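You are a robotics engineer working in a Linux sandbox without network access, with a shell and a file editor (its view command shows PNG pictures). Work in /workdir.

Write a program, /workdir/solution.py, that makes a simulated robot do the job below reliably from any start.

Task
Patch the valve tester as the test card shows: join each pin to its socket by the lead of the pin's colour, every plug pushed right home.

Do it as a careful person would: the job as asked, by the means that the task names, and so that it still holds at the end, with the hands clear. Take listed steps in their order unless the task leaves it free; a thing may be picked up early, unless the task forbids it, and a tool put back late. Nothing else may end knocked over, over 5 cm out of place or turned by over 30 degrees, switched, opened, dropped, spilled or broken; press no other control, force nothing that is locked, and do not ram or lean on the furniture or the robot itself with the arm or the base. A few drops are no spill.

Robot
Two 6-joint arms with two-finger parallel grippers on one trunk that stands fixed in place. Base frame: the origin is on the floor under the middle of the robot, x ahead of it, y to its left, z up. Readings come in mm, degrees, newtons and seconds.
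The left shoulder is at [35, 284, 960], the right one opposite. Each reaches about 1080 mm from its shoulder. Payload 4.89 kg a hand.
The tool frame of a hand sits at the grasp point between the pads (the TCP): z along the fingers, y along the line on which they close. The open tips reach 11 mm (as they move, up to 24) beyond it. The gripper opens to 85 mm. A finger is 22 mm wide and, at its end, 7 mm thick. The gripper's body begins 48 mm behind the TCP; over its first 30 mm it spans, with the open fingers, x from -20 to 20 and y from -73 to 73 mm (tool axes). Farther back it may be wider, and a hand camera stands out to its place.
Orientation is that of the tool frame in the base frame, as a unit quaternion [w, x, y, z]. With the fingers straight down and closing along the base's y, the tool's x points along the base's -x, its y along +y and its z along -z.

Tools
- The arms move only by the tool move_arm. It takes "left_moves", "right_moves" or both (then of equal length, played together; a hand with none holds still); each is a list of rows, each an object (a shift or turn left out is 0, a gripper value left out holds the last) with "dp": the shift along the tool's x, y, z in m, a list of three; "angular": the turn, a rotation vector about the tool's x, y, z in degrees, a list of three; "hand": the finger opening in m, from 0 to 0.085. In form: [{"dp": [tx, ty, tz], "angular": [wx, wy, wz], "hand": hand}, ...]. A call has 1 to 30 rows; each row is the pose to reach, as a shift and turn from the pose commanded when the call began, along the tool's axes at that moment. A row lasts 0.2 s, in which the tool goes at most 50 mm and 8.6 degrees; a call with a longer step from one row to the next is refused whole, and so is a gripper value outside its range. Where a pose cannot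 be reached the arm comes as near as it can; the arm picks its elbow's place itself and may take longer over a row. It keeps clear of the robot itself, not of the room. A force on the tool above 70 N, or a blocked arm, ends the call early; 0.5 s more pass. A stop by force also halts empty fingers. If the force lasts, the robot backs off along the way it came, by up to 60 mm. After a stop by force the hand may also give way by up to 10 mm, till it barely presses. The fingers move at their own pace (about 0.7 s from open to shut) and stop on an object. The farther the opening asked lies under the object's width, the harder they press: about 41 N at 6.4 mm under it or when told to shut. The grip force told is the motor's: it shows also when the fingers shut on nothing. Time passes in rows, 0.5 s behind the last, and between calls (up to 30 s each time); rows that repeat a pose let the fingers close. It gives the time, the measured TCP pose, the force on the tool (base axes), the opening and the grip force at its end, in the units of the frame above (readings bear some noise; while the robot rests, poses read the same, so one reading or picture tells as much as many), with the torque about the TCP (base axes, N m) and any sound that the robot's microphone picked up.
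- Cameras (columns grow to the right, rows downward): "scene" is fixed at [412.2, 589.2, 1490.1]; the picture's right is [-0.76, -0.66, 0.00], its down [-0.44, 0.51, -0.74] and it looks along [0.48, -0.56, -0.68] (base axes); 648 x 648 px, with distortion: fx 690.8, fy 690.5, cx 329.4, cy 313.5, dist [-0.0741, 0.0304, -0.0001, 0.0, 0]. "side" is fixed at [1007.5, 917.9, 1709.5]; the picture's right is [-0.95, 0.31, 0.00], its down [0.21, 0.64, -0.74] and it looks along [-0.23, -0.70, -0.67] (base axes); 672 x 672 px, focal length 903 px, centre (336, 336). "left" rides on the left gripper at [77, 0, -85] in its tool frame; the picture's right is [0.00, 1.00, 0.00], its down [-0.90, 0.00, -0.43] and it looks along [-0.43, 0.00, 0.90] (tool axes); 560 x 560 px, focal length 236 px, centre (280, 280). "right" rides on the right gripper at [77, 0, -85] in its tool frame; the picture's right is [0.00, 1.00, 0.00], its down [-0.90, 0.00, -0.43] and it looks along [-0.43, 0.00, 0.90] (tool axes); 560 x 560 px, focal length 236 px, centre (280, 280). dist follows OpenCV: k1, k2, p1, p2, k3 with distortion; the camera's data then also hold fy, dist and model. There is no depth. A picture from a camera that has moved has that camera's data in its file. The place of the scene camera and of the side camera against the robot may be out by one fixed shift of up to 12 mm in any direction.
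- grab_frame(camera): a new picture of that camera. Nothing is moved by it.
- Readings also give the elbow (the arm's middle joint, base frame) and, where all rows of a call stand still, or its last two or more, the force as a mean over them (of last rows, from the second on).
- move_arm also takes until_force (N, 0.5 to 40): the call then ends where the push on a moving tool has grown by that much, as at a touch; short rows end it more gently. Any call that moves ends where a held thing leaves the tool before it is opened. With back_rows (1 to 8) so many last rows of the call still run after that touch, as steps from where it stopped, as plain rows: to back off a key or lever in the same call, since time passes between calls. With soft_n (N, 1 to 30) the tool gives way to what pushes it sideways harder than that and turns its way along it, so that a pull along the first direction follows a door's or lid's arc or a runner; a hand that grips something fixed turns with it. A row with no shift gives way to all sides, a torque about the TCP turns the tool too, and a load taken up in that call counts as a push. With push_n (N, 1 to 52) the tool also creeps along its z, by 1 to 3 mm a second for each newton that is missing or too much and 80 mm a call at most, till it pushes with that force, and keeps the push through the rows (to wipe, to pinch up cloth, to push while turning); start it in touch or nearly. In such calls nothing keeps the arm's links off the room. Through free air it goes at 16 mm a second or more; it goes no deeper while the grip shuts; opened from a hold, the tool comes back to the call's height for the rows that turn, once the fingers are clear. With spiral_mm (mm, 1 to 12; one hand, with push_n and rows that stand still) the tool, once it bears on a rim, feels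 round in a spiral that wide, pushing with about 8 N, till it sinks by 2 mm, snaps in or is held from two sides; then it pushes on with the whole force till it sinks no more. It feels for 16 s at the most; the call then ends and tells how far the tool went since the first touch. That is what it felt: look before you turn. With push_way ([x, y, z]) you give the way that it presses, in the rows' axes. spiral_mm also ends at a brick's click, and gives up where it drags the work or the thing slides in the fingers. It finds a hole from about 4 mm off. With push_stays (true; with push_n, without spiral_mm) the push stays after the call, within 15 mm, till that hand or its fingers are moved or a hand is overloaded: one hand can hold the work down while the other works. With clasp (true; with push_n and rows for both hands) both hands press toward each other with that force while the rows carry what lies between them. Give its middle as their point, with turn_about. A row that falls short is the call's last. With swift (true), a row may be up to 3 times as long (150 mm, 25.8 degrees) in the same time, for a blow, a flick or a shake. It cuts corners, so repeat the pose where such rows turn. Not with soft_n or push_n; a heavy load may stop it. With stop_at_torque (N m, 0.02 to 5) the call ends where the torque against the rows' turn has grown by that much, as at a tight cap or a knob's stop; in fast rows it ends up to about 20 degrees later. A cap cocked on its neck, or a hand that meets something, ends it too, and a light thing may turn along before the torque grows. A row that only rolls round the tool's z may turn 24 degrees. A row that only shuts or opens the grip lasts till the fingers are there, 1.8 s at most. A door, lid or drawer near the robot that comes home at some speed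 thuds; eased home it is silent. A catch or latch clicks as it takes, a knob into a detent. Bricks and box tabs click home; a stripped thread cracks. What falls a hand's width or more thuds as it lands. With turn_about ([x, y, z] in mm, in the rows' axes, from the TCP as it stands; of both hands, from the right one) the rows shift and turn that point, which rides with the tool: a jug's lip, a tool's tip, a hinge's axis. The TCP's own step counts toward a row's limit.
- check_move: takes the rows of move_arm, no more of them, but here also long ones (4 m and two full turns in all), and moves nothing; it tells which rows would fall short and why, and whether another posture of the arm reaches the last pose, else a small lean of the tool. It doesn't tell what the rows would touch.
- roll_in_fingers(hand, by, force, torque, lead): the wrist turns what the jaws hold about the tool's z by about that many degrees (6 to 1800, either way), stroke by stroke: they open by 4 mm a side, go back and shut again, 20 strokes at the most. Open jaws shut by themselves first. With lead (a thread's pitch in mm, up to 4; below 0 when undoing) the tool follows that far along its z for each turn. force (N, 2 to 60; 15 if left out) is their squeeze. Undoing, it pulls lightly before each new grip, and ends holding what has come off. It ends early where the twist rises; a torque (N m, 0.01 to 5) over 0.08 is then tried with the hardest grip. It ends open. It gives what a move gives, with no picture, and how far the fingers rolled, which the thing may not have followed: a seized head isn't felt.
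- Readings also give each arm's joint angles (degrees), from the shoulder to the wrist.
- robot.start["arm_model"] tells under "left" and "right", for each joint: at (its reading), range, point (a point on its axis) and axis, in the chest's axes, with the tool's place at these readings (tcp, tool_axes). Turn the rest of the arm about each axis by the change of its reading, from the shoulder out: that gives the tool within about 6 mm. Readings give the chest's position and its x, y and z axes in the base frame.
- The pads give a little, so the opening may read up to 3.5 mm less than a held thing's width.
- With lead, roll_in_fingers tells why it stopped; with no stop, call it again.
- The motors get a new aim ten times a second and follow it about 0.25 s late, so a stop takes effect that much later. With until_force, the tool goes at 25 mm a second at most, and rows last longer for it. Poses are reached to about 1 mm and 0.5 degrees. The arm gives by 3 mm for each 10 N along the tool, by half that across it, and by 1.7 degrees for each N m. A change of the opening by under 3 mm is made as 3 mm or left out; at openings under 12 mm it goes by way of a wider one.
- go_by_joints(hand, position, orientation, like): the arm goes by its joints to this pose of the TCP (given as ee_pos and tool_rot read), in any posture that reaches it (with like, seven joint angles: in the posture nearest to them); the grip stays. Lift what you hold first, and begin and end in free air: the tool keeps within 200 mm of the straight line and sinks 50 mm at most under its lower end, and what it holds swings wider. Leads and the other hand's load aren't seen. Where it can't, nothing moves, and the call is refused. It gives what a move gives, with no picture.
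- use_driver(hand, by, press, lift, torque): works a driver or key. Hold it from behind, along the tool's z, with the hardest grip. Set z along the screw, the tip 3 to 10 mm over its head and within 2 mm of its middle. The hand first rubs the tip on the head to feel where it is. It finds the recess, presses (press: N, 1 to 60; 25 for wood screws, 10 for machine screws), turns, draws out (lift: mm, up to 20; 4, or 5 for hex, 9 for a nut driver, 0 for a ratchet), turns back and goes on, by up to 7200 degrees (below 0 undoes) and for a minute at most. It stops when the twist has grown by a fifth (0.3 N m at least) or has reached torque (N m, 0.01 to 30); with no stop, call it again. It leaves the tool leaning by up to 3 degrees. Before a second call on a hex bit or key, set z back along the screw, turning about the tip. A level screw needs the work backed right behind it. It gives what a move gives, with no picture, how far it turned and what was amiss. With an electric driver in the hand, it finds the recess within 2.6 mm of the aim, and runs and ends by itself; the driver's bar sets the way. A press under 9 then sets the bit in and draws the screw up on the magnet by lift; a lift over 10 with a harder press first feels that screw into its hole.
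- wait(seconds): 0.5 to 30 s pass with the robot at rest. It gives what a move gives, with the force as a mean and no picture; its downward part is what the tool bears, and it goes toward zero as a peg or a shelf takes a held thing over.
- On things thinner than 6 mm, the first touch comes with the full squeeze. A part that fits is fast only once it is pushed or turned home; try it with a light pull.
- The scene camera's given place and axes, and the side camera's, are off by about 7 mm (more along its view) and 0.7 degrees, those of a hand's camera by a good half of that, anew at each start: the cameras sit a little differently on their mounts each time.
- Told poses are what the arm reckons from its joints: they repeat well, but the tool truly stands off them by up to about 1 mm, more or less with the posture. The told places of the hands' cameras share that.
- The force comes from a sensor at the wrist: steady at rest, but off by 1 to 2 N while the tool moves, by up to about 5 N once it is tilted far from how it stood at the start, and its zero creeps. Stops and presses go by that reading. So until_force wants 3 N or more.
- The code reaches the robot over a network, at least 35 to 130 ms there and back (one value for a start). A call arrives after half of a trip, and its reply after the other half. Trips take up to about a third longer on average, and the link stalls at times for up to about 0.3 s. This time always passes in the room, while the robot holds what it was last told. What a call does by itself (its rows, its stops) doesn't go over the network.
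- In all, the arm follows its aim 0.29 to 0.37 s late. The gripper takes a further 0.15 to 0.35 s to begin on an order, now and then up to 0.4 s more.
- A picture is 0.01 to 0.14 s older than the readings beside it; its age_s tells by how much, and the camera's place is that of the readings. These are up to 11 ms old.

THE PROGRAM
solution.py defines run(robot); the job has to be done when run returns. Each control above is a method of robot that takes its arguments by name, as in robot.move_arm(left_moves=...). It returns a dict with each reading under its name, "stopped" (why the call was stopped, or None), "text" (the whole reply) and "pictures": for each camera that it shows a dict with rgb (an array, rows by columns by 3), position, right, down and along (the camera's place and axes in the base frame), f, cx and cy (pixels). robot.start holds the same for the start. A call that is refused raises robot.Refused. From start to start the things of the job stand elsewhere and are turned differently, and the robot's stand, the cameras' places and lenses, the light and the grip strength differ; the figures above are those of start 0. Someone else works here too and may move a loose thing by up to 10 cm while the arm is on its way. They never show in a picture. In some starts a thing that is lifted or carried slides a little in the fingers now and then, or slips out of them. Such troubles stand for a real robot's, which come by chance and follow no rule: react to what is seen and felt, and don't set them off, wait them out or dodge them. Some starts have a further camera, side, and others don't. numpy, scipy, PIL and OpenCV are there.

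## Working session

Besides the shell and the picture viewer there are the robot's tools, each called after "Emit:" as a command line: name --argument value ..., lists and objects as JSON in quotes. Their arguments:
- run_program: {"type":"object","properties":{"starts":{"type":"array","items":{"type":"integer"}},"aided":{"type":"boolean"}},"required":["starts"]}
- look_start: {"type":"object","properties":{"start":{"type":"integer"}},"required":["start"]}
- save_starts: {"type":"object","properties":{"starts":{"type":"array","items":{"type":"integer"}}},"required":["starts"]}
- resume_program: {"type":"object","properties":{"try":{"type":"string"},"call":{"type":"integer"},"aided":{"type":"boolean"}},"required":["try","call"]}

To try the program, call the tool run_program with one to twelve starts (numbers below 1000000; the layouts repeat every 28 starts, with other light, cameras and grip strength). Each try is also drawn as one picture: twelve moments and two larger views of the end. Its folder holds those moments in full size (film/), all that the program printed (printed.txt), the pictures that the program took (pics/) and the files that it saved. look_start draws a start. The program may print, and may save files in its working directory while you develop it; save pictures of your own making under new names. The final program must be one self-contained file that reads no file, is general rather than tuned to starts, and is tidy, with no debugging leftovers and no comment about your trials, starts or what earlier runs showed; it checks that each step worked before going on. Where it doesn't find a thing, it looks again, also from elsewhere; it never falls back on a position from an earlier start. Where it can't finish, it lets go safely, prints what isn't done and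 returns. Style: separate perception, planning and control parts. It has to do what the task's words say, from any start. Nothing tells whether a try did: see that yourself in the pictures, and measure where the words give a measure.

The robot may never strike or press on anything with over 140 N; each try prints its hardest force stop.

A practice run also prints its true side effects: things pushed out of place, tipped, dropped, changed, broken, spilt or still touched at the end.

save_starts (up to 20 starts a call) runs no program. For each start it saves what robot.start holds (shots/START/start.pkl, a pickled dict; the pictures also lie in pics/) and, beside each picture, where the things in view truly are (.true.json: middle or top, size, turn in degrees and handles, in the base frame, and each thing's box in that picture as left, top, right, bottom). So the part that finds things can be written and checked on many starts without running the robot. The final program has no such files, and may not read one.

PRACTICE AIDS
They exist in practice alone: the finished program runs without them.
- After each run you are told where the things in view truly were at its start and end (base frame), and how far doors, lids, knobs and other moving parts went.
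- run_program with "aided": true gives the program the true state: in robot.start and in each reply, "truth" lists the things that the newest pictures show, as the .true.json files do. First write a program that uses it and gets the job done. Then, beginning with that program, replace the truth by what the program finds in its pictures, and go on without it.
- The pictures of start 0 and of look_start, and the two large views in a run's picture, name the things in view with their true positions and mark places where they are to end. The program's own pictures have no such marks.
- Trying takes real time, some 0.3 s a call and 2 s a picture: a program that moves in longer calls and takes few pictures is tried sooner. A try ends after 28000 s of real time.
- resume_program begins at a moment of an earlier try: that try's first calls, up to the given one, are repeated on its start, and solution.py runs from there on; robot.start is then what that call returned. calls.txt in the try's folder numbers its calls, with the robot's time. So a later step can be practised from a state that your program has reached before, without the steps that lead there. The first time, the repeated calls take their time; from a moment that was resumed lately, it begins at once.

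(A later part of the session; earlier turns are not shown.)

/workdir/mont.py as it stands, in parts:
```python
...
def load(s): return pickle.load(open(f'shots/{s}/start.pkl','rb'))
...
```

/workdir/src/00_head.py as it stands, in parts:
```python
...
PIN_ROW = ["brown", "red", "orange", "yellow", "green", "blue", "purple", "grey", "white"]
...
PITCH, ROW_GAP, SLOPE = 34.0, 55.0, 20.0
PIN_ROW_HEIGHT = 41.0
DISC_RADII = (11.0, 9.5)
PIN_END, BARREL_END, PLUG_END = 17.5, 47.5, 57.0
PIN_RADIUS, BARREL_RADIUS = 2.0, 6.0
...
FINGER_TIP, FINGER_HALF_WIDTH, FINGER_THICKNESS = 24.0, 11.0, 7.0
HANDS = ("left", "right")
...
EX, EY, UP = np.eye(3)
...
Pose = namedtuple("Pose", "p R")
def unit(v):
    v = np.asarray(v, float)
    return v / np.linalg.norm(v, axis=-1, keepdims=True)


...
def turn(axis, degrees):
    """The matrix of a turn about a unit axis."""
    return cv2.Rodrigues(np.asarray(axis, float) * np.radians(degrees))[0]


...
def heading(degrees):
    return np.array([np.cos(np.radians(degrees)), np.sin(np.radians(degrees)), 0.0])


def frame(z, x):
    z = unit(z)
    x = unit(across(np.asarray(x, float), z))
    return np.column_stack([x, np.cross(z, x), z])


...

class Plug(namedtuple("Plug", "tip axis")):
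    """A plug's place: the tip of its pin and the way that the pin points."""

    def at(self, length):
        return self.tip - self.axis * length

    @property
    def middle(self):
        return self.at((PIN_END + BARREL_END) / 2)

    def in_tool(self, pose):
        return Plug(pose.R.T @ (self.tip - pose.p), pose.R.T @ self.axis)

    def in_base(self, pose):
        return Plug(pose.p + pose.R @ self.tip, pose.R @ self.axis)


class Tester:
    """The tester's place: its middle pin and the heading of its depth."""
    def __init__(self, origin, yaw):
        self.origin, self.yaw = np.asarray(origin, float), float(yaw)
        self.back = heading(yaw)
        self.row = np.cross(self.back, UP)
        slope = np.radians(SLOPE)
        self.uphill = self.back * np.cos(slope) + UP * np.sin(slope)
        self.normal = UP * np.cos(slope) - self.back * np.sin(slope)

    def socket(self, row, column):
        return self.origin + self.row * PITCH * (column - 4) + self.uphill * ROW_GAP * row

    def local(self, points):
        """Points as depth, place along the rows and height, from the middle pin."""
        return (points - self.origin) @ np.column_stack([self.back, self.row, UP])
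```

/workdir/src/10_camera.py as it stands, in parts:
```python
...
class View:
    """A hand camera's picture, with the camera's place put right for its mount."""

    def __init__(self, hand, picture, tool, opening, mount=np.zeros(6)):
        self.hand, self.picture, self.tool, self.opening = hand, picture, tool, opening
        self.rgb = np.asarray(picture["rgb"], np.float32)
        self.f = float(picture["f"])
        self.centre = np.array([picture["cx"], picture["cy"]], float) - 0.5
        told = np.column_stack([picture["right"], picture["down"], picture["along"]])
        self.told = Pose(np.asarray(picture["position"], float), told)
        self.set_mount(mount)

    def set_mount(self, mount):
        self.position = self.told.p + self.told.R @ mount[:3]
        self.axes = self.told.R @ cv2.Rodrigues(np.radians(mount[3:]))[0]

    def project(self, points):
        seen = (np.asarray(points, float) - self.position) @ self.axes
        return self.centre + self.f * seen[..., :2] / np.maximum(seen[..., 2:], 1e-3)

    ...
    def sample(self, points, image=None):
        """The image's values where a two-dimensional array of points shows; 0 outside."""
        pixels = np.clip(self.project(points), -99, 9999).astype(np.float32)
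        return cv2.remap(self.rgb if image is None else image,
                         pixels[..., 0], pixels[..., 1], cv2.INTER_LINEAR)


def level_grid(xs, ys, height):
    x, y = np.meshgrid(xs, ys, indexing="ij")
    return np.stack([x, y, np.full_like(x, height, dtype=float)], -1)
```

View /workdir/v/a.png

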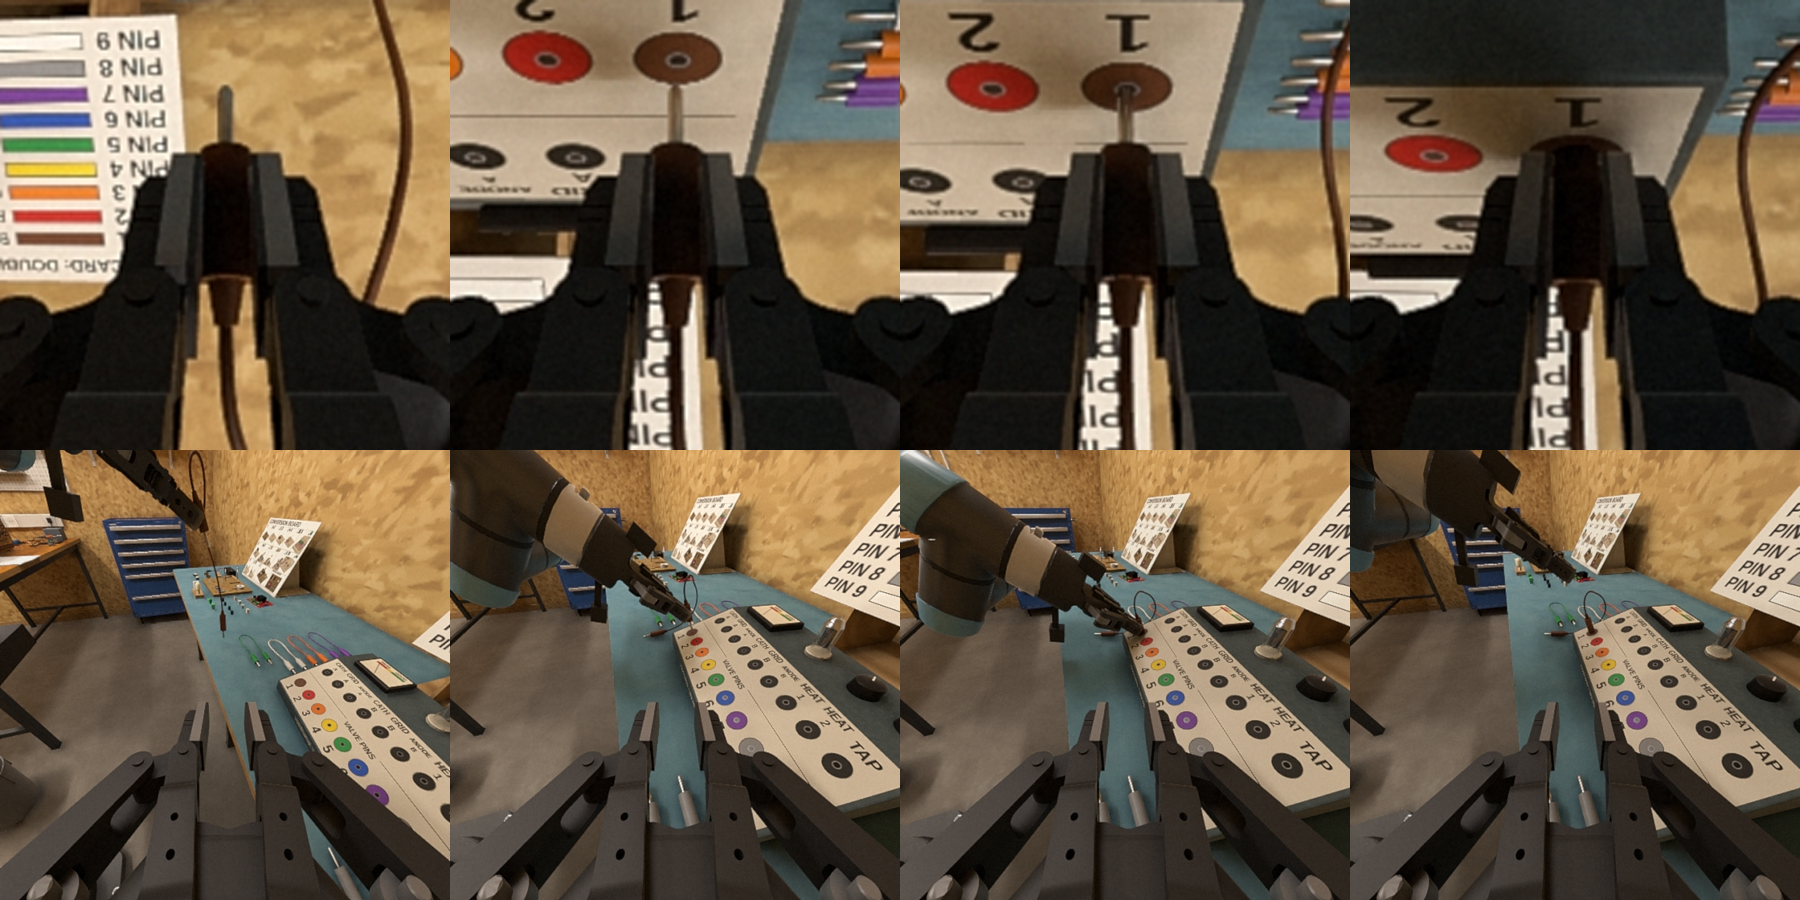

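```bash
cd /workdir && cat > src/30_plugs.py <<'EOF'
# --- colours

def tint(rgb):
    """A colour without its brightness, as two numbers."""
    logs = np.log(np.asarray(rgb, np.float32) + 6)
    return logs @ np.float32([[0.707, 0.408], [0.0, -0.816], [-0.707, 0.408]])


def brightness(rgb):
    return np.log(np.asarray(rgb, np.float32) + 6).mean(axis=-1)


def segment_distance(points, start, end):
    """How far points lie from a segment, and at what share of its length."""
    span = end - start
    share = (points - start) @ span / (span @ span + 1e-9)
    nearest = start + np.clip(share, 0, 1)[..., None] * span
    return np.linalg.norm(points - nearest, axis=-1), share


class Palette:
    """How one camera shows the bench and the nine colours, taken from the tester's pins."""

    def __init__(self, views, tester):
        angles = np.linspace(0, 2 * np.pi, 24, endpoint=False)[:, None]
        ring = 7.5 * (np.cos(angles) * tester.row + np.sin(angles) * tester.uphill)
        pins = np.array([tester.socket(0, column) for column in range(9)])
        strip = pins * [1, 1, 0] + UP * tester.bench - tester.back * 65
        discs = np.median([np.median(view.sample(pins[:, None] + ring), 1) for view in views], 0)
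        bench = np.median([np.median(view.sample(strip[None])[0], 0) for view in views], 0)
        self.tints = dict(zip(PIN_ROW, tint(discs)))
        self.levels = dict(zip(PIN_ROW, brightness(discs) - brightness(bench)))
        self.neutral, self.bench = self.tints["grey"], tint(bench)

    def shaded(self, colour, share):
        """The colour's tint, paled by gloss (share under 1) or deepened by shade."""
        return self.neutral + share * (self.tints[colour] - self.neutral)

    def match(self, rgb, colour):
        """For each pixel, how much it shows this colour rather than the bench (0 to 1)."""
        tints, own = tint(rgb), self.shaded(colour, 0.9)
        edge, share = segment_distance(tints, self.bench, own)
        deep = self.shaded(colour, 1.5) + 0.35 * (self.neutral - self.bench)
        off = np.minimum(edge, segment_distance(tints, own, deep)[0])
        lit = np.clip((rgb.max(axis=-1) - 14) / 14, 0, 1)
        if colour in ("grey", "white"):
            lit = np.clip((rgb.max(axis=-1) - 30) / 20, 0, 1)
        return (np.clip(1.5 * share - 0.25, 0, 1) * np.clip(2 - off / 0.14, 0, 1) * lit
                ).astype(np.float32)

    def solid(self, rgb):
        """For each pixel, how much it differs from the bare bench (0 to 1)."""
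        off = np.linalg.norm(tint(rgb) - self.bench, axis=-1)
        return np.clip(off / 0.12 - 0.7, 0, 1).astype(np.float32)

    def name(self, rgb, bench_rgb):
        """The colour of a barrel, from its pixels and those of the bench beside it."""
        level = brightness(rgb) - brightness(bench_rgb)

        def miss(colour):
            off = segment_distance(tint(rgb), self.shaded(colour, 0.85), self.shaded(colour, 1.3))
            return np.hypot(off[0], 0.4 * (level - self.levels[colour]))

        return min(PIN_ROW, key=miss)


# --- plugs

def climb(score, start, spread, rounds=9, count=500):
    """The best numbers near start, by drawing guesses ever closer round the best so far."""
    random = np.random.default_rng(0)
    mean, scatter = np.asarray(start, float), np.diag(np.square(spread).astype(float))
    for _ in range(rounds):
        guesses = random.multivariate_normal(mean, scatter, count, method="eigh")
        guesses[0] = mean
        best = guesses[np.argsort(score(guesses))[-count // 14:]]
        mean, scatter = best.mean(axis=0), 0.15 * scatter + 1.1 * np.cov(best.T)
    return mean, float(score(mean[None])[0])


def plug_outline():
    """Test points in (+) and beside (-) a plug: length, rim, margin, offset and weight.

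    Seen at a slant, an end of the barrel bulges by its rim; a margin is kept in the picture.
    """
    points = []
    for side in (-1, 1):
        for length in np.linspace(PIN_END + 3, BARREL_END - 3, 5):
            points += [(length, 0, 0, side * 2.0, 0.5), (length, 0, 0, side * 4.8, 1.0),
                       (length, 0, 0, side * 7.2, -1.0), (length, 0, 0, side * 9.0, -0.5)]
        for end, way in ((PIN_END, -1), (BARREL_END, 1)):
            for margin in (1.2, 3.0):
                points += [(end, way * 4.0, -way * margin, side * 4.5, 1.0),
                           (end, way * 4.0, way * margin, side * 4.8, -1.0)]
        points += [(BARREL_END + 5, 0, 0, side * 1.5, 1.0), (PIN_END - 9, 0, 0, side * 3.3, -0.5),
                   (PLUG_END + 4 + side * 3, 0, 0, 0, 1.0), (-5 + side * 2, 0, 0, 0, -1.0)]
    points = np.array(points)
    points[:, 4] /= points[:, 4].clip(0).sum()
    return points.T


PLUG_OUTLINE = plug_outline()


def outline_score(view, image, tips, axes, outline=PLUG_OUTLINE):
    """How well plugs at these places fit a picture of their colour (up to 1)."""
    length, rim, margin, offset, weight = outline
    rays = unit(tips - axes * BARREL_MIDDLE - view.position)
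    cosine = np.abs(np.sum(axes * rays, axis=1, keepdims=True))
    sine = np.sqrt(np.maximum(1 - cosine ** 2, 0.1))
    lengths = length + (rim * cosine + margin) / sine
    points = (tips[:, None] - axes[:, None] * lengths[..., None]
              + unit(np.cross(axes, rays))[:, None] * offset[:, None])
    return view.sample(points, image) @ weight


def fit_plug(views, colour, guess, shift, swing):
    """The plug near guess that fits the views best, and how well.

    shift is the doubt about its place along x, y and z, swing that about its sideways
    and its upward turn.
    """
    images = [view.match(colour) for view in views]
    level = frame(guess.axis, np.cross(UP if abs(guess.axis[2]) < 0.9 else EX, guess.axis))

    def places(x):
        axes = unit(guess.axis + np.radians(x[:, 3:]) @ level[:, :2].T)
        return guess.middle + x[:, :3] + axes * BARREL_MIDDLE, axes

    def score(x):
        tips, axes = places(x)
        return np.mean([outline_score(v, image, tips, axes) for v, image in zip(views, images)], 0)

    spread = np.array([*shift, *swing], float)
    best, _ = climb(lambda x: score(x) - 0.004 * np.sum((x / spread) ** 2, axis=1),
                    np.zeros(5), spread)
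    tips, axes = places(best[None])
    return Plug(tips[0], axes[0]), float(score(best[None])[0])


def barrel_kernel(angle, step):
    offsets = np.arange(-24, 25, step)
    x, y = np.meshgrid(offsets, offsets, indexing="ij")
    along = np.abs(x * heading(angle)[0] + y * heading(angle)[1])
    aside = np.abs(y * heading(angle)[0] - x * heading(angle)[1])
    inside = (along < 14) & (aside < 5)
    outside = ((along < 14) & (aside > 7.5) & (aside < 12)) | (
        (along > 18) & (along < 23) & (aside > 4) & (aside < 8))
    return (inside / inside.sum() - outside / outside.sum()).astype(np.float32)


def barrel_places(view, colour, xs, ys, height):
    """Places and headings at which something of this colour looks like a lying barrel."""
    plan = view.sample(level_grid(xs, ys, height), view.match(colour))
    angles = np.arange(0, 180, 10)
    fits = np.array([cv2.filter2D(plan, -1, barrel_kernel(a, xs[1] - xs[0])) for a in angles])
    best = fits.max(axis=0)
    peaks = np.argwhere((best > 0.4) & (best == cv2.dilate(best, np.ones((7, 7)))))
    return [(np.array([xs[i], ys[j], height]), angles[fits[:, i, j].argmax()])
            for i, j in sorted(peaks.tolist(), key=lambda peak: -best[tuple(peak)])[:8]]


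def barrel_colour(view, plug):
    side = unit(np.cross(plug.axis, plug.middle - view.position))
    line = np.array([plug.at(length) for length in np.linspace(PIN_END + 4, BARREL_END - 4, 12)])
    inside = view.sample(line[:, None] + side * np.linspace(-3, 3, 5)[:, None]).reshape(-1, 3)
    beside = view.sample(line[:, None] + side * np.array([[-20], [-14], [14], [20]])).reshape(-1, 3)
    bare = beside[np.argsort(view.palette.solid(beside), kind="stable")[:30]]
    return view.palette.name(np.median(inside, axis=0), np.median(bare, axis=0))


def lying_plugs(view, colour, tester, middle, reach):
    """The plugs of one colour that lie on the bench round middle: (fit, plug), best first."""
    offsets = np.arange(-reach, reach, 1.5)
    found = []
    for place, angle in barrel_places(view, colour, middle[0] + offsets, middle[1] + offsets,
                                      tester.bench + BARREL_RADIUS):
        if tester.hides(place, view.position):
            continue
        guesses = [Plug(place + axis * BARREL_MIDDLE, axis)
                   for axis in (heading(angle), -heading(angle))]
        plug, fit = max((fit_plug([view], colour, guess, (2, 2, 0.01), (5, 0.01))
                         for guess in guesses), key=lambda result: result[1])
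        if fit > 0.4 and barrel_colour(view, plug) == colour:
            found.append((fit, plug))
    return distinct(found)


def distinct(found):
    """Of finds (fit, plug) at the same place only the best; the best come first."""
    kept = []
    for fit, plug in sorted(found, key=lambda find: -find[0]):
        if all(np.linalg.norm(plug.middle - other.middle) > 10 for _, other in kept):
            kept.append((fit, plug))
    return kept


EOF
python - <<'EOF'
import re
p='/workdir/src/00_head.py'; s=open(p).read()
s=s.replace("PIN_ROW_HEIGHT = 41.0","PIN_ROW_HEIGHT = 42.5\nTESTER_FRONT, TESTER_BACK, TESTER_HALF_WIDTH, DECK_HEIGHT = -34.0, 168.0, 167.0, 33.0")
s=s.replace("PIN_END, BARREL_END, PLUG_END = 17.5, 47.5, 57.0","PIN_END, BARREL_MIDDLE, BARREL_END, PLUG_END = 17.5, 32.5, 47.5, 57.0")
s=s.replace("return self.at((PIN_END + BARREL_END) / 2)","return self.at(BARREL_MIDDLE)")
s=s.replace("""        self.back = heading(yaw)
""","""        self.bench = self.origin[2] - PIN_ROW_HEIGHT
        self.back = heading(yaw)
""")
s=s.rstrip('\n')+'''

    def distance(self, points):
        """How far points lie outside the tester's body, at least; below 0 within it."""
        depth, place, height = np.moveaxis(self.local(points), -1, 0)
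        return np.max([TESTER_FRONT - depth, depth - TESTER_BACK, np.abs(place) - TESTER_HALF_WIDTH,
                       height - DECK_HEIGHT, (points - self.origin) @ self.normal], axis=0)

    def hides(self, point, eye):
        return bool(self.distance(np.linspace(point, eye, 60)).min() < 0)


'''
open(p,'w').write(s)
p='/workdir/src/10_camera.py'; s=open(p).read()
s=s.replace("opening, mount=np.zeros(6)):","opening, mount, palette):")
s=s.replace("        self.set_mount(mount)\n","        self.set_mount(mount)\n        self.palette, self.matches = palette, {}\n",1)
s=s.replace('''

def level_grid''','''
    def match(self, colour):
        if colour not in self.matches:
            self.matches[colour] = self.palette.match(self.rgb, colour)
        return self.matches[colour]


def level_grid''')
open(p,'w').write(s)
EOF
cat > dev.py <<'EOF'
import glob,pickle,time,os,sys,json,re
exec(''.join(open(f).read() for f in sorted(glob.glob('/workdir/src/[0-9]*.py'))))
np.set_printoptions(precision=1, suppress=True, linewidth=200)
def V(f,mount=None,pal=None):
    if not os.path.exists(f): f=sorted(glob.glob(f))[0]
    d=pickle.load(open(f,'rb')); d['rgb']=cv2.imdecode(d['rgb'],1)[:,:,::-1]
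    if pal is None and d.get('palette'):
        P=Palette.__new__(Palette); P.__dict__.update(d['palette']); pal={d['hand']:P}
    v=View(d['hand'],d,Pose(*d['tool']),d['opening'],d['mount'] if mount is None else mount[d['hand']],pal and pal[d['hand']]); v.name=os.path.basename(f)[:-4]; v.d=d; return v
def bgr(a): return np.ascontiguousarray(np.clip(a,0,255).astype(np.uint8)[:,:,::-1])
def tile(ims,cols,out):
    h=max(i.shape[0] for i in ims); w=max(i.shape[1] for i in ims)
    ims=[cv2.copyMakeBorder(i if i.ndim==3 else cv2.cvtColor(i,cv2.COLOR_GRAY2BGR),0,h-i.shape[0],0,w-i.shape[1],0) for i in ims]
    while len(ims)%cols: ims.append(ims[0]*0)
    cv2.imwrite(out,np.vstack([np.hstack(ims[i:i+cols]) for i in range(0,len(ims),cols)]))
def calib(run):
    o,y,m=pickle.load(open(run+'/calib.pkl','rb'))[:3]; return Tester(o,y),m
def draw(im,v,plug,col=(0,255,255),k=1,off=(0,0)):
    side=unit(np.cross(plug.axis,plug.middle-v.position))
    pts=[plug.at(s)+side*t for s,t in [(0,0),(17.5,0),(17.5,6),(47.5,6),(47.5,-6),(17.5,-6),(17.5,0)]]
    cv2.polylines(im,[np.round(((v.project(np.array(pts))-off+0.5)*k-0.5)*16).astype(np.int32)],False,col,1,cv2.LINE_AA,4)
def truth(s):
    out={}
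    for f in glob.glob(f'/workdir/shots/{s%28}/pics/*.true.json'):
        for t in json.load(open(f))['things']:
            if t['name'].endswith('plug'): out[tuple(t['centre'])]=t
    return list(out.values())
EOF
cat > t3.py <<'EOF'
from dev import *
for s in (0,3,5,9,15,19,21,25):
    run=f'runs/005_start{s}'; T,m=calib(run)
    pal={h:Palette([V(f,m) for f in sorted(glob.glob(run+f'/s0*_{h}_run.pkl'))[-4:]],T) for h in HANDS}
    vs=[V(f,m,pal) for f in sorted(glob.glob(run+'/*leads.pkl'))]; tr=truth(s); t0=time.time()
    print(s,T.origin,T.bench)
    for c in PIN_ROW:
        f=distinct(sum([lying_plugs(v,c,T,v.tool.p,300) for v in vs],[]))
        line=f'  {c:7s}'
        for fit,p in f:
            cen=p.at(28.5); e=[(np.linalg.norm(cen-t['centre']),t) for t in tr if t['name'].startswith(c)]
            line+=f' {fit:.2f} {cen[:2]} {np.degrees(np.arctan2(p.axis[1],p.axis[0])):.0f}'
            if e:
                d,t=min(e,key=lambda x:x[0])
                if d<15: line+=f" (e {(cen-t['centre'])[:2]} {(np.degrees(np.arctan2(p.axis[1],p.axis[0]))-t['yaw'])%180-90:.0f})"
        print(line)
    print(time.time()-t0)
EOF
python t3.py
```

```text
0 [792.8 -17.4 782.7] 740.243043343506
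  brown   0.91 [707.3 228.5] -89 (e [1.3 0.5] -1) 0.90 [741.1 229.5] -89 (e [1.1 0.5] -1) 0.48 [1043.4 -271.8] 175 0.47 [ 645.4 -497.8] -91 0.47 [1036.3 -266.5] -90 0.46 [914.4 235.7] -85 0.43 [948.4 236.2] -85
  red     0.91 [ 848.4 -247.5] 90 (e [ 0.4 -0.5] -0) 0.84 [ 882.7 -247.3] 89 (e [ 0.7 -0.3] -1)
  orange  0.87 [949. 207.] -90 (e [0. 1.] -0) 0.86 [915.  206.5] -90 (e [0.  0.5] 0)
  yellow  0.88 [ 732.6 -256.8] 75 (e [-0.4 -0.8] 1) 0.80 [ 700.3 -247.5] 74 (e [ 0.3 -1.5] 0)
  green   0.95 [807.8 258.2] -90 (e [0.8 0.2] -0) 0.89 [773.9 258.7] -90 (e [0.9 0.7] -0)
  blue    0.90 [ 975.7 -288.5] 94 0.90 [ 943.9 -289.6] 93 0.51 [ 939.6 -317.1] -106
  purple  0.84 [989.9 209.4] -88 0.82 [1023.1  210.2] -90
  grey    0.67 [ 879.  -422.8] 147 0.57 [645.  -98.3] 92 0.57 [1061.9  112.8] 152 0.56 [1066.9 -446.9] 150 0.56 [882.  391.2] -139 0.47 [1065.1  414.9] -148 0.46 [1077.9  102.6] 136 0.44 [867.4 552.2] -119 0.43 [941.4 323. ] 103 0.43 [1089.7   54.7] 98 0.42 [1087.3   18.7] -105
  white   0.84 [ 675.1 -136.6] 89 0.82 [846.6 203.5] -90 0.81 [ 709.  -137.6] 90 0.74 [880.6 203.6] -90 0.45 [1143.3 -210.6] -162
11.639837503433228
3 [ 763.7 -136.1  781.9] 739.4101244245174
  brown   0.95 [684.6 154.6] -96 (e [0.6 1.6] -1) 0.86 [651.2 157.7] -95 (e [0.2 1.7] -0) 0.53 [ 743.1 -691.7] 155 0.51 [ 594. -599.] -94 0.49 [1006.  -282.8] -91 0.47 [1014.1   -8.7] 146 0.46 [895.3 157.8] -82 0.46 [ 878.5 -697.6] 173 0.44 [1003.1   46.3] -177 0.44 [861.4 155.1] -82 0.42 [ 900.3 -697.8] -175 0.42 [ 587.7 -482. ] 2
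  red     0.89 [ 831.5 -346.2] 90 (e [-0.5 -0.2] -0) 0.88 [ 797.8 -346.1] 89 (e [-0.2 -0.1] -1)
  orange  0.85 [864.8 126.5] -85 (e [-0.2  0.5] -0) 0.85 [898.4 129.8] -85 (e [-0.6  0.8] -0)
  yellow  0.87 [ 655.2 -310.5] 101 (e [0.2 0.5] -1) 0.81 [ 688.5 -304. ] 101 (e [-0.5 -0. ] -1)
  green   0.98 [636.5 -13.1] -88 (e [-0.5  0.9] -1) 0.96 [670.4 -11.4] -88 (e [-0.6  0.6] -1)
  blue    0.95 [ 891.3 -379.6] 112 0.92 [ 922.3 -366.2] 111
  purple  0.91 [933.3  90.8] -90 0.89 [967.1  90.8] -90
  grey    0.89 [ 669.8 -205. ] 99 0.87 [ 636.4 -210.8] 99 0.64 [ 844.8 -545.4] 144 0.60 [841.1 278. ] -144 0.59 [ 594.6 -235.2] 94 0.58 [1029.  -569.1] 151 0.55 [1024.5  305.8] -148 0.55 [853.6 288.5] -136 0.52 [ 579.7 -470.6] 179 0.48 [863.3 296.5] -151 0.45 [ 862.3 -558.1] 138 0.43 [1048.1 -582. ] 134
  white   0.97 [746.9  84.7] -100 0.90 [780.2  78.6] -100 0.54 [ 592.5 -234.2] 25 0.46 [1023.3 -257.2] -151
10.852969646453857
5 [ 775.7 -178.   782.7] 740.1710836932183
  brown   0.93 [629.   62.4] -87 (e [ 1.  -0.6] 0) 0.87 [663.  65.] -85 (e [1. 0.] 2) 0.58 [1020.1  -52.6] 144 0.53 [ 776.5 -749.9] -177 0.53 [ 900.2 -748.2] -179 0.42 [1058.  -219.4] -147 0.41 [ 595.5 -531.4] 93
  red     0.87 [ 794.5 -412.7] 91 (e [ 0.5 -0.7] 0) 0.85 [ 828.1 -412. ] 91 (e [ 0.1 -0. ] 0)
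  orange  0.85 [896.7  48.8] -92 (e [-0.3  0.8] -0) 0.83 [862.6  50.1] -89 (e [-0.4  1.1] 3)
  yellow  0.80 [ 682.6 -312.8] 76 (e [ 0.6 -0.8] 1) 0.75 [ 649.8 -305.8] 76 (e [-0.2 -2.8] 1)
  green   0.93 [754.8  46.9] -76 (e [-0.2 -0.1] -1) 0.83 [722.6  37.6] -75 (e [-0.4 -0.4] 0)
  blue    0.88 [ 907.8 -432.7] 70 0.88 [ 876.4 -420.5] 70
  purple  0.88 [945.9  87.4] -94 0.87 [978.8  86. ] -91
  grey    0.88 [ 756.6 -450.5] 81 0.75 [ 723.6 -446.1] 80 0.64 [850.9 240.2] -140 0.56 [1029.2  263.9] -145 0.54 [ 844.  -580.4] 144 0.44 [1040.2  -54.2] -45 0.43 [1050.7  279.4] -134 0.42 [1016.7 -598.7] 142 0.40 [818.  397.6] -102
  white   0.93 [830.1  56.6] -90 0.91 [796.   56.2] -89 0.56 [ 581.3 -283. ] 86 0.50 [583.9 273.7] -139 0.49 [ 595.7 -266.4] 38 0.47 [595.5 -78.3] -33
11.239228010177612
9 [775.5 -76.4 782.6] 740.135021762925
  brown   0.80 [645.8 138.7] -117 (e [ 0.8 -0.3] -1) 0.73 [676.3 124.5] -116 (e [0.3 0.5] -0) 0.51 [ 595.9 -545.5] -94 0.51 [ 965.  -647.8] -4 0.48 [1017.4 -245.8] -84 0.48 [ 744.7 -647.5] -179 0.42 [ 880.2 -647.6] 177
  red     0.95 [ 798.3 -297. ] 90 (e [0.3 0. ] 0) 0.91 [ 832.4 -296.7] 89 (e [0.4 0.3] -1)
  orange  0.86 [864.9 157.2] -89 (e [-0.1  1.2] 1) 0.84 [898.2 157.6] -90 (e [-0.8  1.6] 0)
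  yellow  0.97 [ 643.3 -167.8] 98 (e [ 0.3 -0.8] -0) 0.94 [ 677.  -163.8] 97 (e [ 0.  -1.8] -1)
  green   0.94 [727.4 157.6] -91 (e [-0.6  0.6] 4) 0.90 [760.9 157.2] -89 (e [-0.1  1.2] 1)
  blue    0.94 [ 901.7 -346.6] 107 0.91 [ 934.3 -337. ] 106
  purple  0.87 [948.3 181.8] -93 0.84 [982.4 179.5] -91
  grey    0.69 [ 848.3 -478.4] 143 0.57 [1017.1 -492.7] 148 0.56 [ 871.7 -495.7] -41 0.47 [1041.6  361.1] -148 0.45 [1039.3 -507.1] 137
  white   0.87 [ 672.4 -265.5] 99 0.82 [ 705.7 -260.2] 99 0.79 [798.6 154. ] -92 0.71 [832.8 152.7] -92 0.63 [1020.3 -201.5] -137 0.53 [ 908.7 -521.7] -44 0.52 [ 874.5 -496.3] 138 0.50 [948.5 404.1] 49 0.48 [892.1 361.2] -134
10.229304075241089
15 [767.8 -70.4 782.5] 740.0306223479472
  brown   0.83 [690.2 158.2] -101 (e [0.2 1.2] -0) 0.73 [657.1 164.9] -99 (e [1.1 0.9] 2) 0.53 [ 593.5 -540.9] -93 0.52 [ 756.6 -649.2] -178 0.52 [ 886.4 -648.6] 179 0.44 [1009.4 -252.1] -90 0.42 [1054.6   75.1] 167
  red     0.95 [ 831.2 -296.4] 90 (e [-0.8  0.6] 0) 0.94 [ 797.6 -295.7] 88 (e [-0.4  1.3] -2)
  orange  0.87 [864.5 141.4] -86 (e [-0.5  1.4] -0) 0.84 [897.3 144.6] -86 (e [-1.7  2.6] -0)
  yellow  0.85 [ 678.8 -262.6] 64 (e [-1.2 -0.6] -0) 0.80 [ 648.9 -247.5] 63 (e [-0.1 -0.5] -1)
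  green   0.91 [661.8  70.4] -92 (e [-0.2  0.4] -1) 0.88 [695.6  70.2] -91 (e [-0.4  1.2] -0)
  blue    0.87 [ 911.1 -292.8] 63 0.86 [ 940.8 -307.4] 63
  purple  0.89 [961.8 195.8] -84 0.86 [995.  198.8] -85
  grey    0.95 [ 730.3 -291.7] 85 0.70 [ 838.  -476.5] 141 0.69 [1010.7 -495.2] 149 0.67 [863.1 345.5] -140 0.62 [ 861.7 -494.7] -41 0.60 [871.5 351.1] -140 0.60 [1021.9 -502.4] 143 0.56 [816.6 500.9] -118 0.50 [1051.1  371.2] -147 0.50 [1035.5 -512.5] 139 0.50 [1047.6   50.1] 152
  white   0.89 [790.3 166.7] -71 0.89 [ 764.2 -294.1] 86 0.88 [822.2 178.2] -70 0.81 [ 729.9 -292.9] 86 0.63 [ 898.2 -522.1] -44 0.59 [ 863.9 -495. ] 141 0.57 [1008.1 -216.6] -146 0.53 [1091.2  -10.2] 146 0.46 [888.2 362.7] -136 0.45 [1036.  -198.8] -138
10.472423791885376
19 [828.  -69.7 783. ] 740.504802977869
  brown   0.87 [699.   46.4] -105 (e [ 1.  -1.6] 1) 0.50 [ 798.8 -648.8] 179 0.49 [1074.6   51.4] 179 0.49 [ 646.9 -548.6] -87 0.48 [1050.2 -271.8] -88 0.43 [ 640.  -428.1] 5 0.42 [ 933.1 -646.9] 173
  red     0.94 [ 851.1 -319.7] 91 (e [ 1.1 -1.7] 1) 0.90 [ 884.8 -319.5] 88 (e [ 0.8 -1.5] -2)
  orange  0.86 [915.7 156.1] -89 (e [0.7 0.1] 1) 0.86 [949.1 155.9] -90 (e [ 0.1 -0.1] 0)
  yellow  0.75 [ 733.8 -339.2] 94 (e [ 0.8 -3.2] -1) 0.74 [ 700.  -342.3] 95 (e [ 2.  -3.3] -1)
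  green   0.97 [698.6 123.6] -66 (e [ 1.6 -0.4] 1) 0.84 [730.1 136.1] -68 (e [ 1.1 -1.9] -1)
  blue    0.95 [ 973.4 -344.4] 86 0.93 [ 939.7 -341.8] 85
  purple  0.87 [1007.5  179.1] -116 0.85 [1037.4  163.6] -116
  grey    0.87 [ 707.3 -237.3] 60 0.61 [ 919.7 -501.8] 138 0.58 [923.6 333.1] -147 0.54 [1106.6 -525.5] 150 0.45 [ 940.9 -517.4] 136 0.42 [1113.3  357.7] -150 0.40 [1105.5 -637.5] 153
  white   0.81 [835.9 182.2] -90 0.81 [869.7 181.7] -90 0.53 [642.9  21.8] -37 0.43 [ 945.  -520.1] 133
11.617192268371582
21 [ 773.  -163.1  783.2] 740.74088895176
  brown   0.95 [644.3  27.4] -121 (e [1.3 0.4] -1) 0.93 [673.2   9.8] -121 (e [ 0.2 -0.2] -1) 0.52 [ 595.2 -630.7] -92 0.44 [ 773.6 -748. ] -174 0.42 [1038.5 -252.4] -151
  red     0.85 [ 830.6 -420.1] 80 (e [-0.4 -0.1] -1) 0.84 [ 797.2 -415. ] 81 (e [-0.8  0. ] -0)
  orange  0.86 [864.8  57. ] -90 (e [-0.2  1. ] -0) 0.85 [898.2  56.7] -90 (e [-0.8  0.7] -0)
  yellow  0.89 [ 654.4 -422.2] 103 (e [-0.6 -0.2] 0) 0.86 [ 687.7 -414.8] 102 (e [-0.3 -0.8] -1)
  green   0.97 [727.4  56.9] -89 (e [0.4 0.9] 1) 0.89 [760.8  56.8] -89 (e [-0.2  0.8] 1)
  blue    0.87 [ 889.6 -412.7] 114 0.86 [ 920.3 -398.5] 114
  purple  0.87 [933.6  57. ] -88 0.87 [967.4  56.8] -89
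  grey    0.99 [ 727.9 -396.1] 89 0.96 [ 761.9 -396.1] 90 0.72 [854.3 243. ] -144 0.69 [ 860.4 -572.9] 147 0.62 [1036.1  266.6] -148 0.59 [816.3 400.5] -121 0.57 [ 874.8 -582.7] 150 0.54 [1042.9 -304.4] -153 0.54 [1042.2 -594.5] 150 0.49 [ 892.2 -594.7] -39
  white   0.81 [795.4  58.3] -94 0.80 [829.2  55.9] -95 0.53 [ 945.5 -631.8] -31 0.45 [941.6 307.2] 49 0.45 [899.5 276.6] -157
11.134295463562012
25 [821.5  -8.7 782.1] 739.6296083480391
  brown   0.90 [701.2 128.7] -114 (e [-0.8 -0.3] -1) 0.87 [732.3 115.5] -113 (e [-0.7  0.5] -0) 0.45 [1100.3  -43.5] -143 0.44 [ 846.3 -598. ] -177 0.41 [913.4 235.4] -85 0.41 [ 646.2 -474.6] -43
  red     0.90 [ 879.5 -237.4] 87 (e [ 0.5 -0.4] -2) 0.89 [ 845.6 -236.2] 88 (e [ 0.6 -0.2] -1)
  orange  0.84 [948.2 206.2] -90 (e [-0.8  0.2] 0) 0.82 [914.1 206.1] -89 (e [-0.9  0.1] 1)
  yellow  0.91 [ 720.  -167.9] 79 (e [1.  0.1] 0) 0.85 [ 686.9 -161.1] 79 (e [ 0.9 -0.1] -0)
  green   0.98 [689.5 203.7] -91 (e [-0.5 -0.3] -0) 0.91 [723.7 202.7] -90 (e [-0.3 -0.3] 1)
  blue    0.90 [1012.8 -239.8] 97 0.88 [1044.4 -235.7] 96
  purple  0.89 [986.5 229.5] -89 0.86 [1020.2  230.5] -90
  grey    0.95 [ 803.9 -261.1] 80 0.84 [ 770.3 -256.6] 81 0.63 [ 907.3 -432.4] 144 0.60 [645.4 456.4] 93 0.53 [1089.2 -455.7] 149 0.52 [866.1 550.8] -121 0.51 [909.1 380.1] -149 0.44 [ 927.7 -447.8] 134
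  white   0.87 [868.2 235.2] -72 0.84 [835.7 225.3] -72 0.50 [1090.2 -138.7] -146 0.50 [ 634.7 -128.4] -139 0.42 [ 936.7 -454. ] 131
11.173689603805542
```

```bash
cd /workdir && python - <<'EOF'
p='/workdir/src/10_camera.py'; s=open(p).read()
s=s.replace('''            self.matches[colour] = self.palette.match(self.rgb, colour)
        return self.matches[colour]
''','''            self.matches[colour] = self.palette.match(self.rgb, colour) * self.clear()
        return self.matches[colour]

    def clear(self):
        """1 where the picture shows the room, 0 where the hand's own fingers are."""
        mask = np.ones(self.rgb.shape[:2], np.float32)
        half, tip = self.opening / 2, finger_tip(self.opening)
        for side in (-1, 1):
            pad = [(half, tip + 1), (half + 9, tip + 1), (half, tip - 40), (half + 12, tip - 40)]
            link = [(half - 1, tip - 38), (half + 20, tip - 30), (half + 30, -48), (3, -52)]
            palm = [(0, -44), (half + 30, -48), (0, -60), (half + 30, -60)]
            for outline, width in ((pad, 12), (link, 19), (palm, 30)):
                corners = np.array([(x, side * y, z) for x in (-width, width) for y, z in outline])
                pixels = self.project(self.tool.p + corners @ self.tool.R.T)
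                cv2.fillConvexPoly(mask, cv2.convexHull(pixels.astype(np.int32)), 0.0)
        return mask
''')
open(p,'w').write(s)
p='/workdir/src/00_head.py'; s=open(p).read()
s=s.replace('''class Plug(''','''def finger_tip(opening):
    """How far the fingers reach beyond the TCP; they swing back as they open."""
    return FINGER_TIP - 13.0 * (opening / 85.0) ** 2.3


class Plug(''')
open(p,'w').write(s)
EOF
cat > t4.py <<'EOF'
from dev import *
ims=[]
for s,f in ((19,'s007*'),(19,'s014*'),(19,'s015*'),(9,'s016*'),(19,'s008*'),(0,'s017*')):
    run=f'runs/005_start{s}'; T,m=calib(run)
    v=V(run+'/'+f,m); im=bgr(v.rgb*1.5); c=v.clear()
    cs,_=cv2.findContours((c==0).astype(np.uint8),cv2.RETR_LIST,cv2.CHAIN_APPROX_NONE); cv2.drawContours(im,cs,-1,(0,255,255),1); ims.append(im)
tile(ims,3,'v/a.png')
EOF
python t4.py
```

```text
(no output)
```

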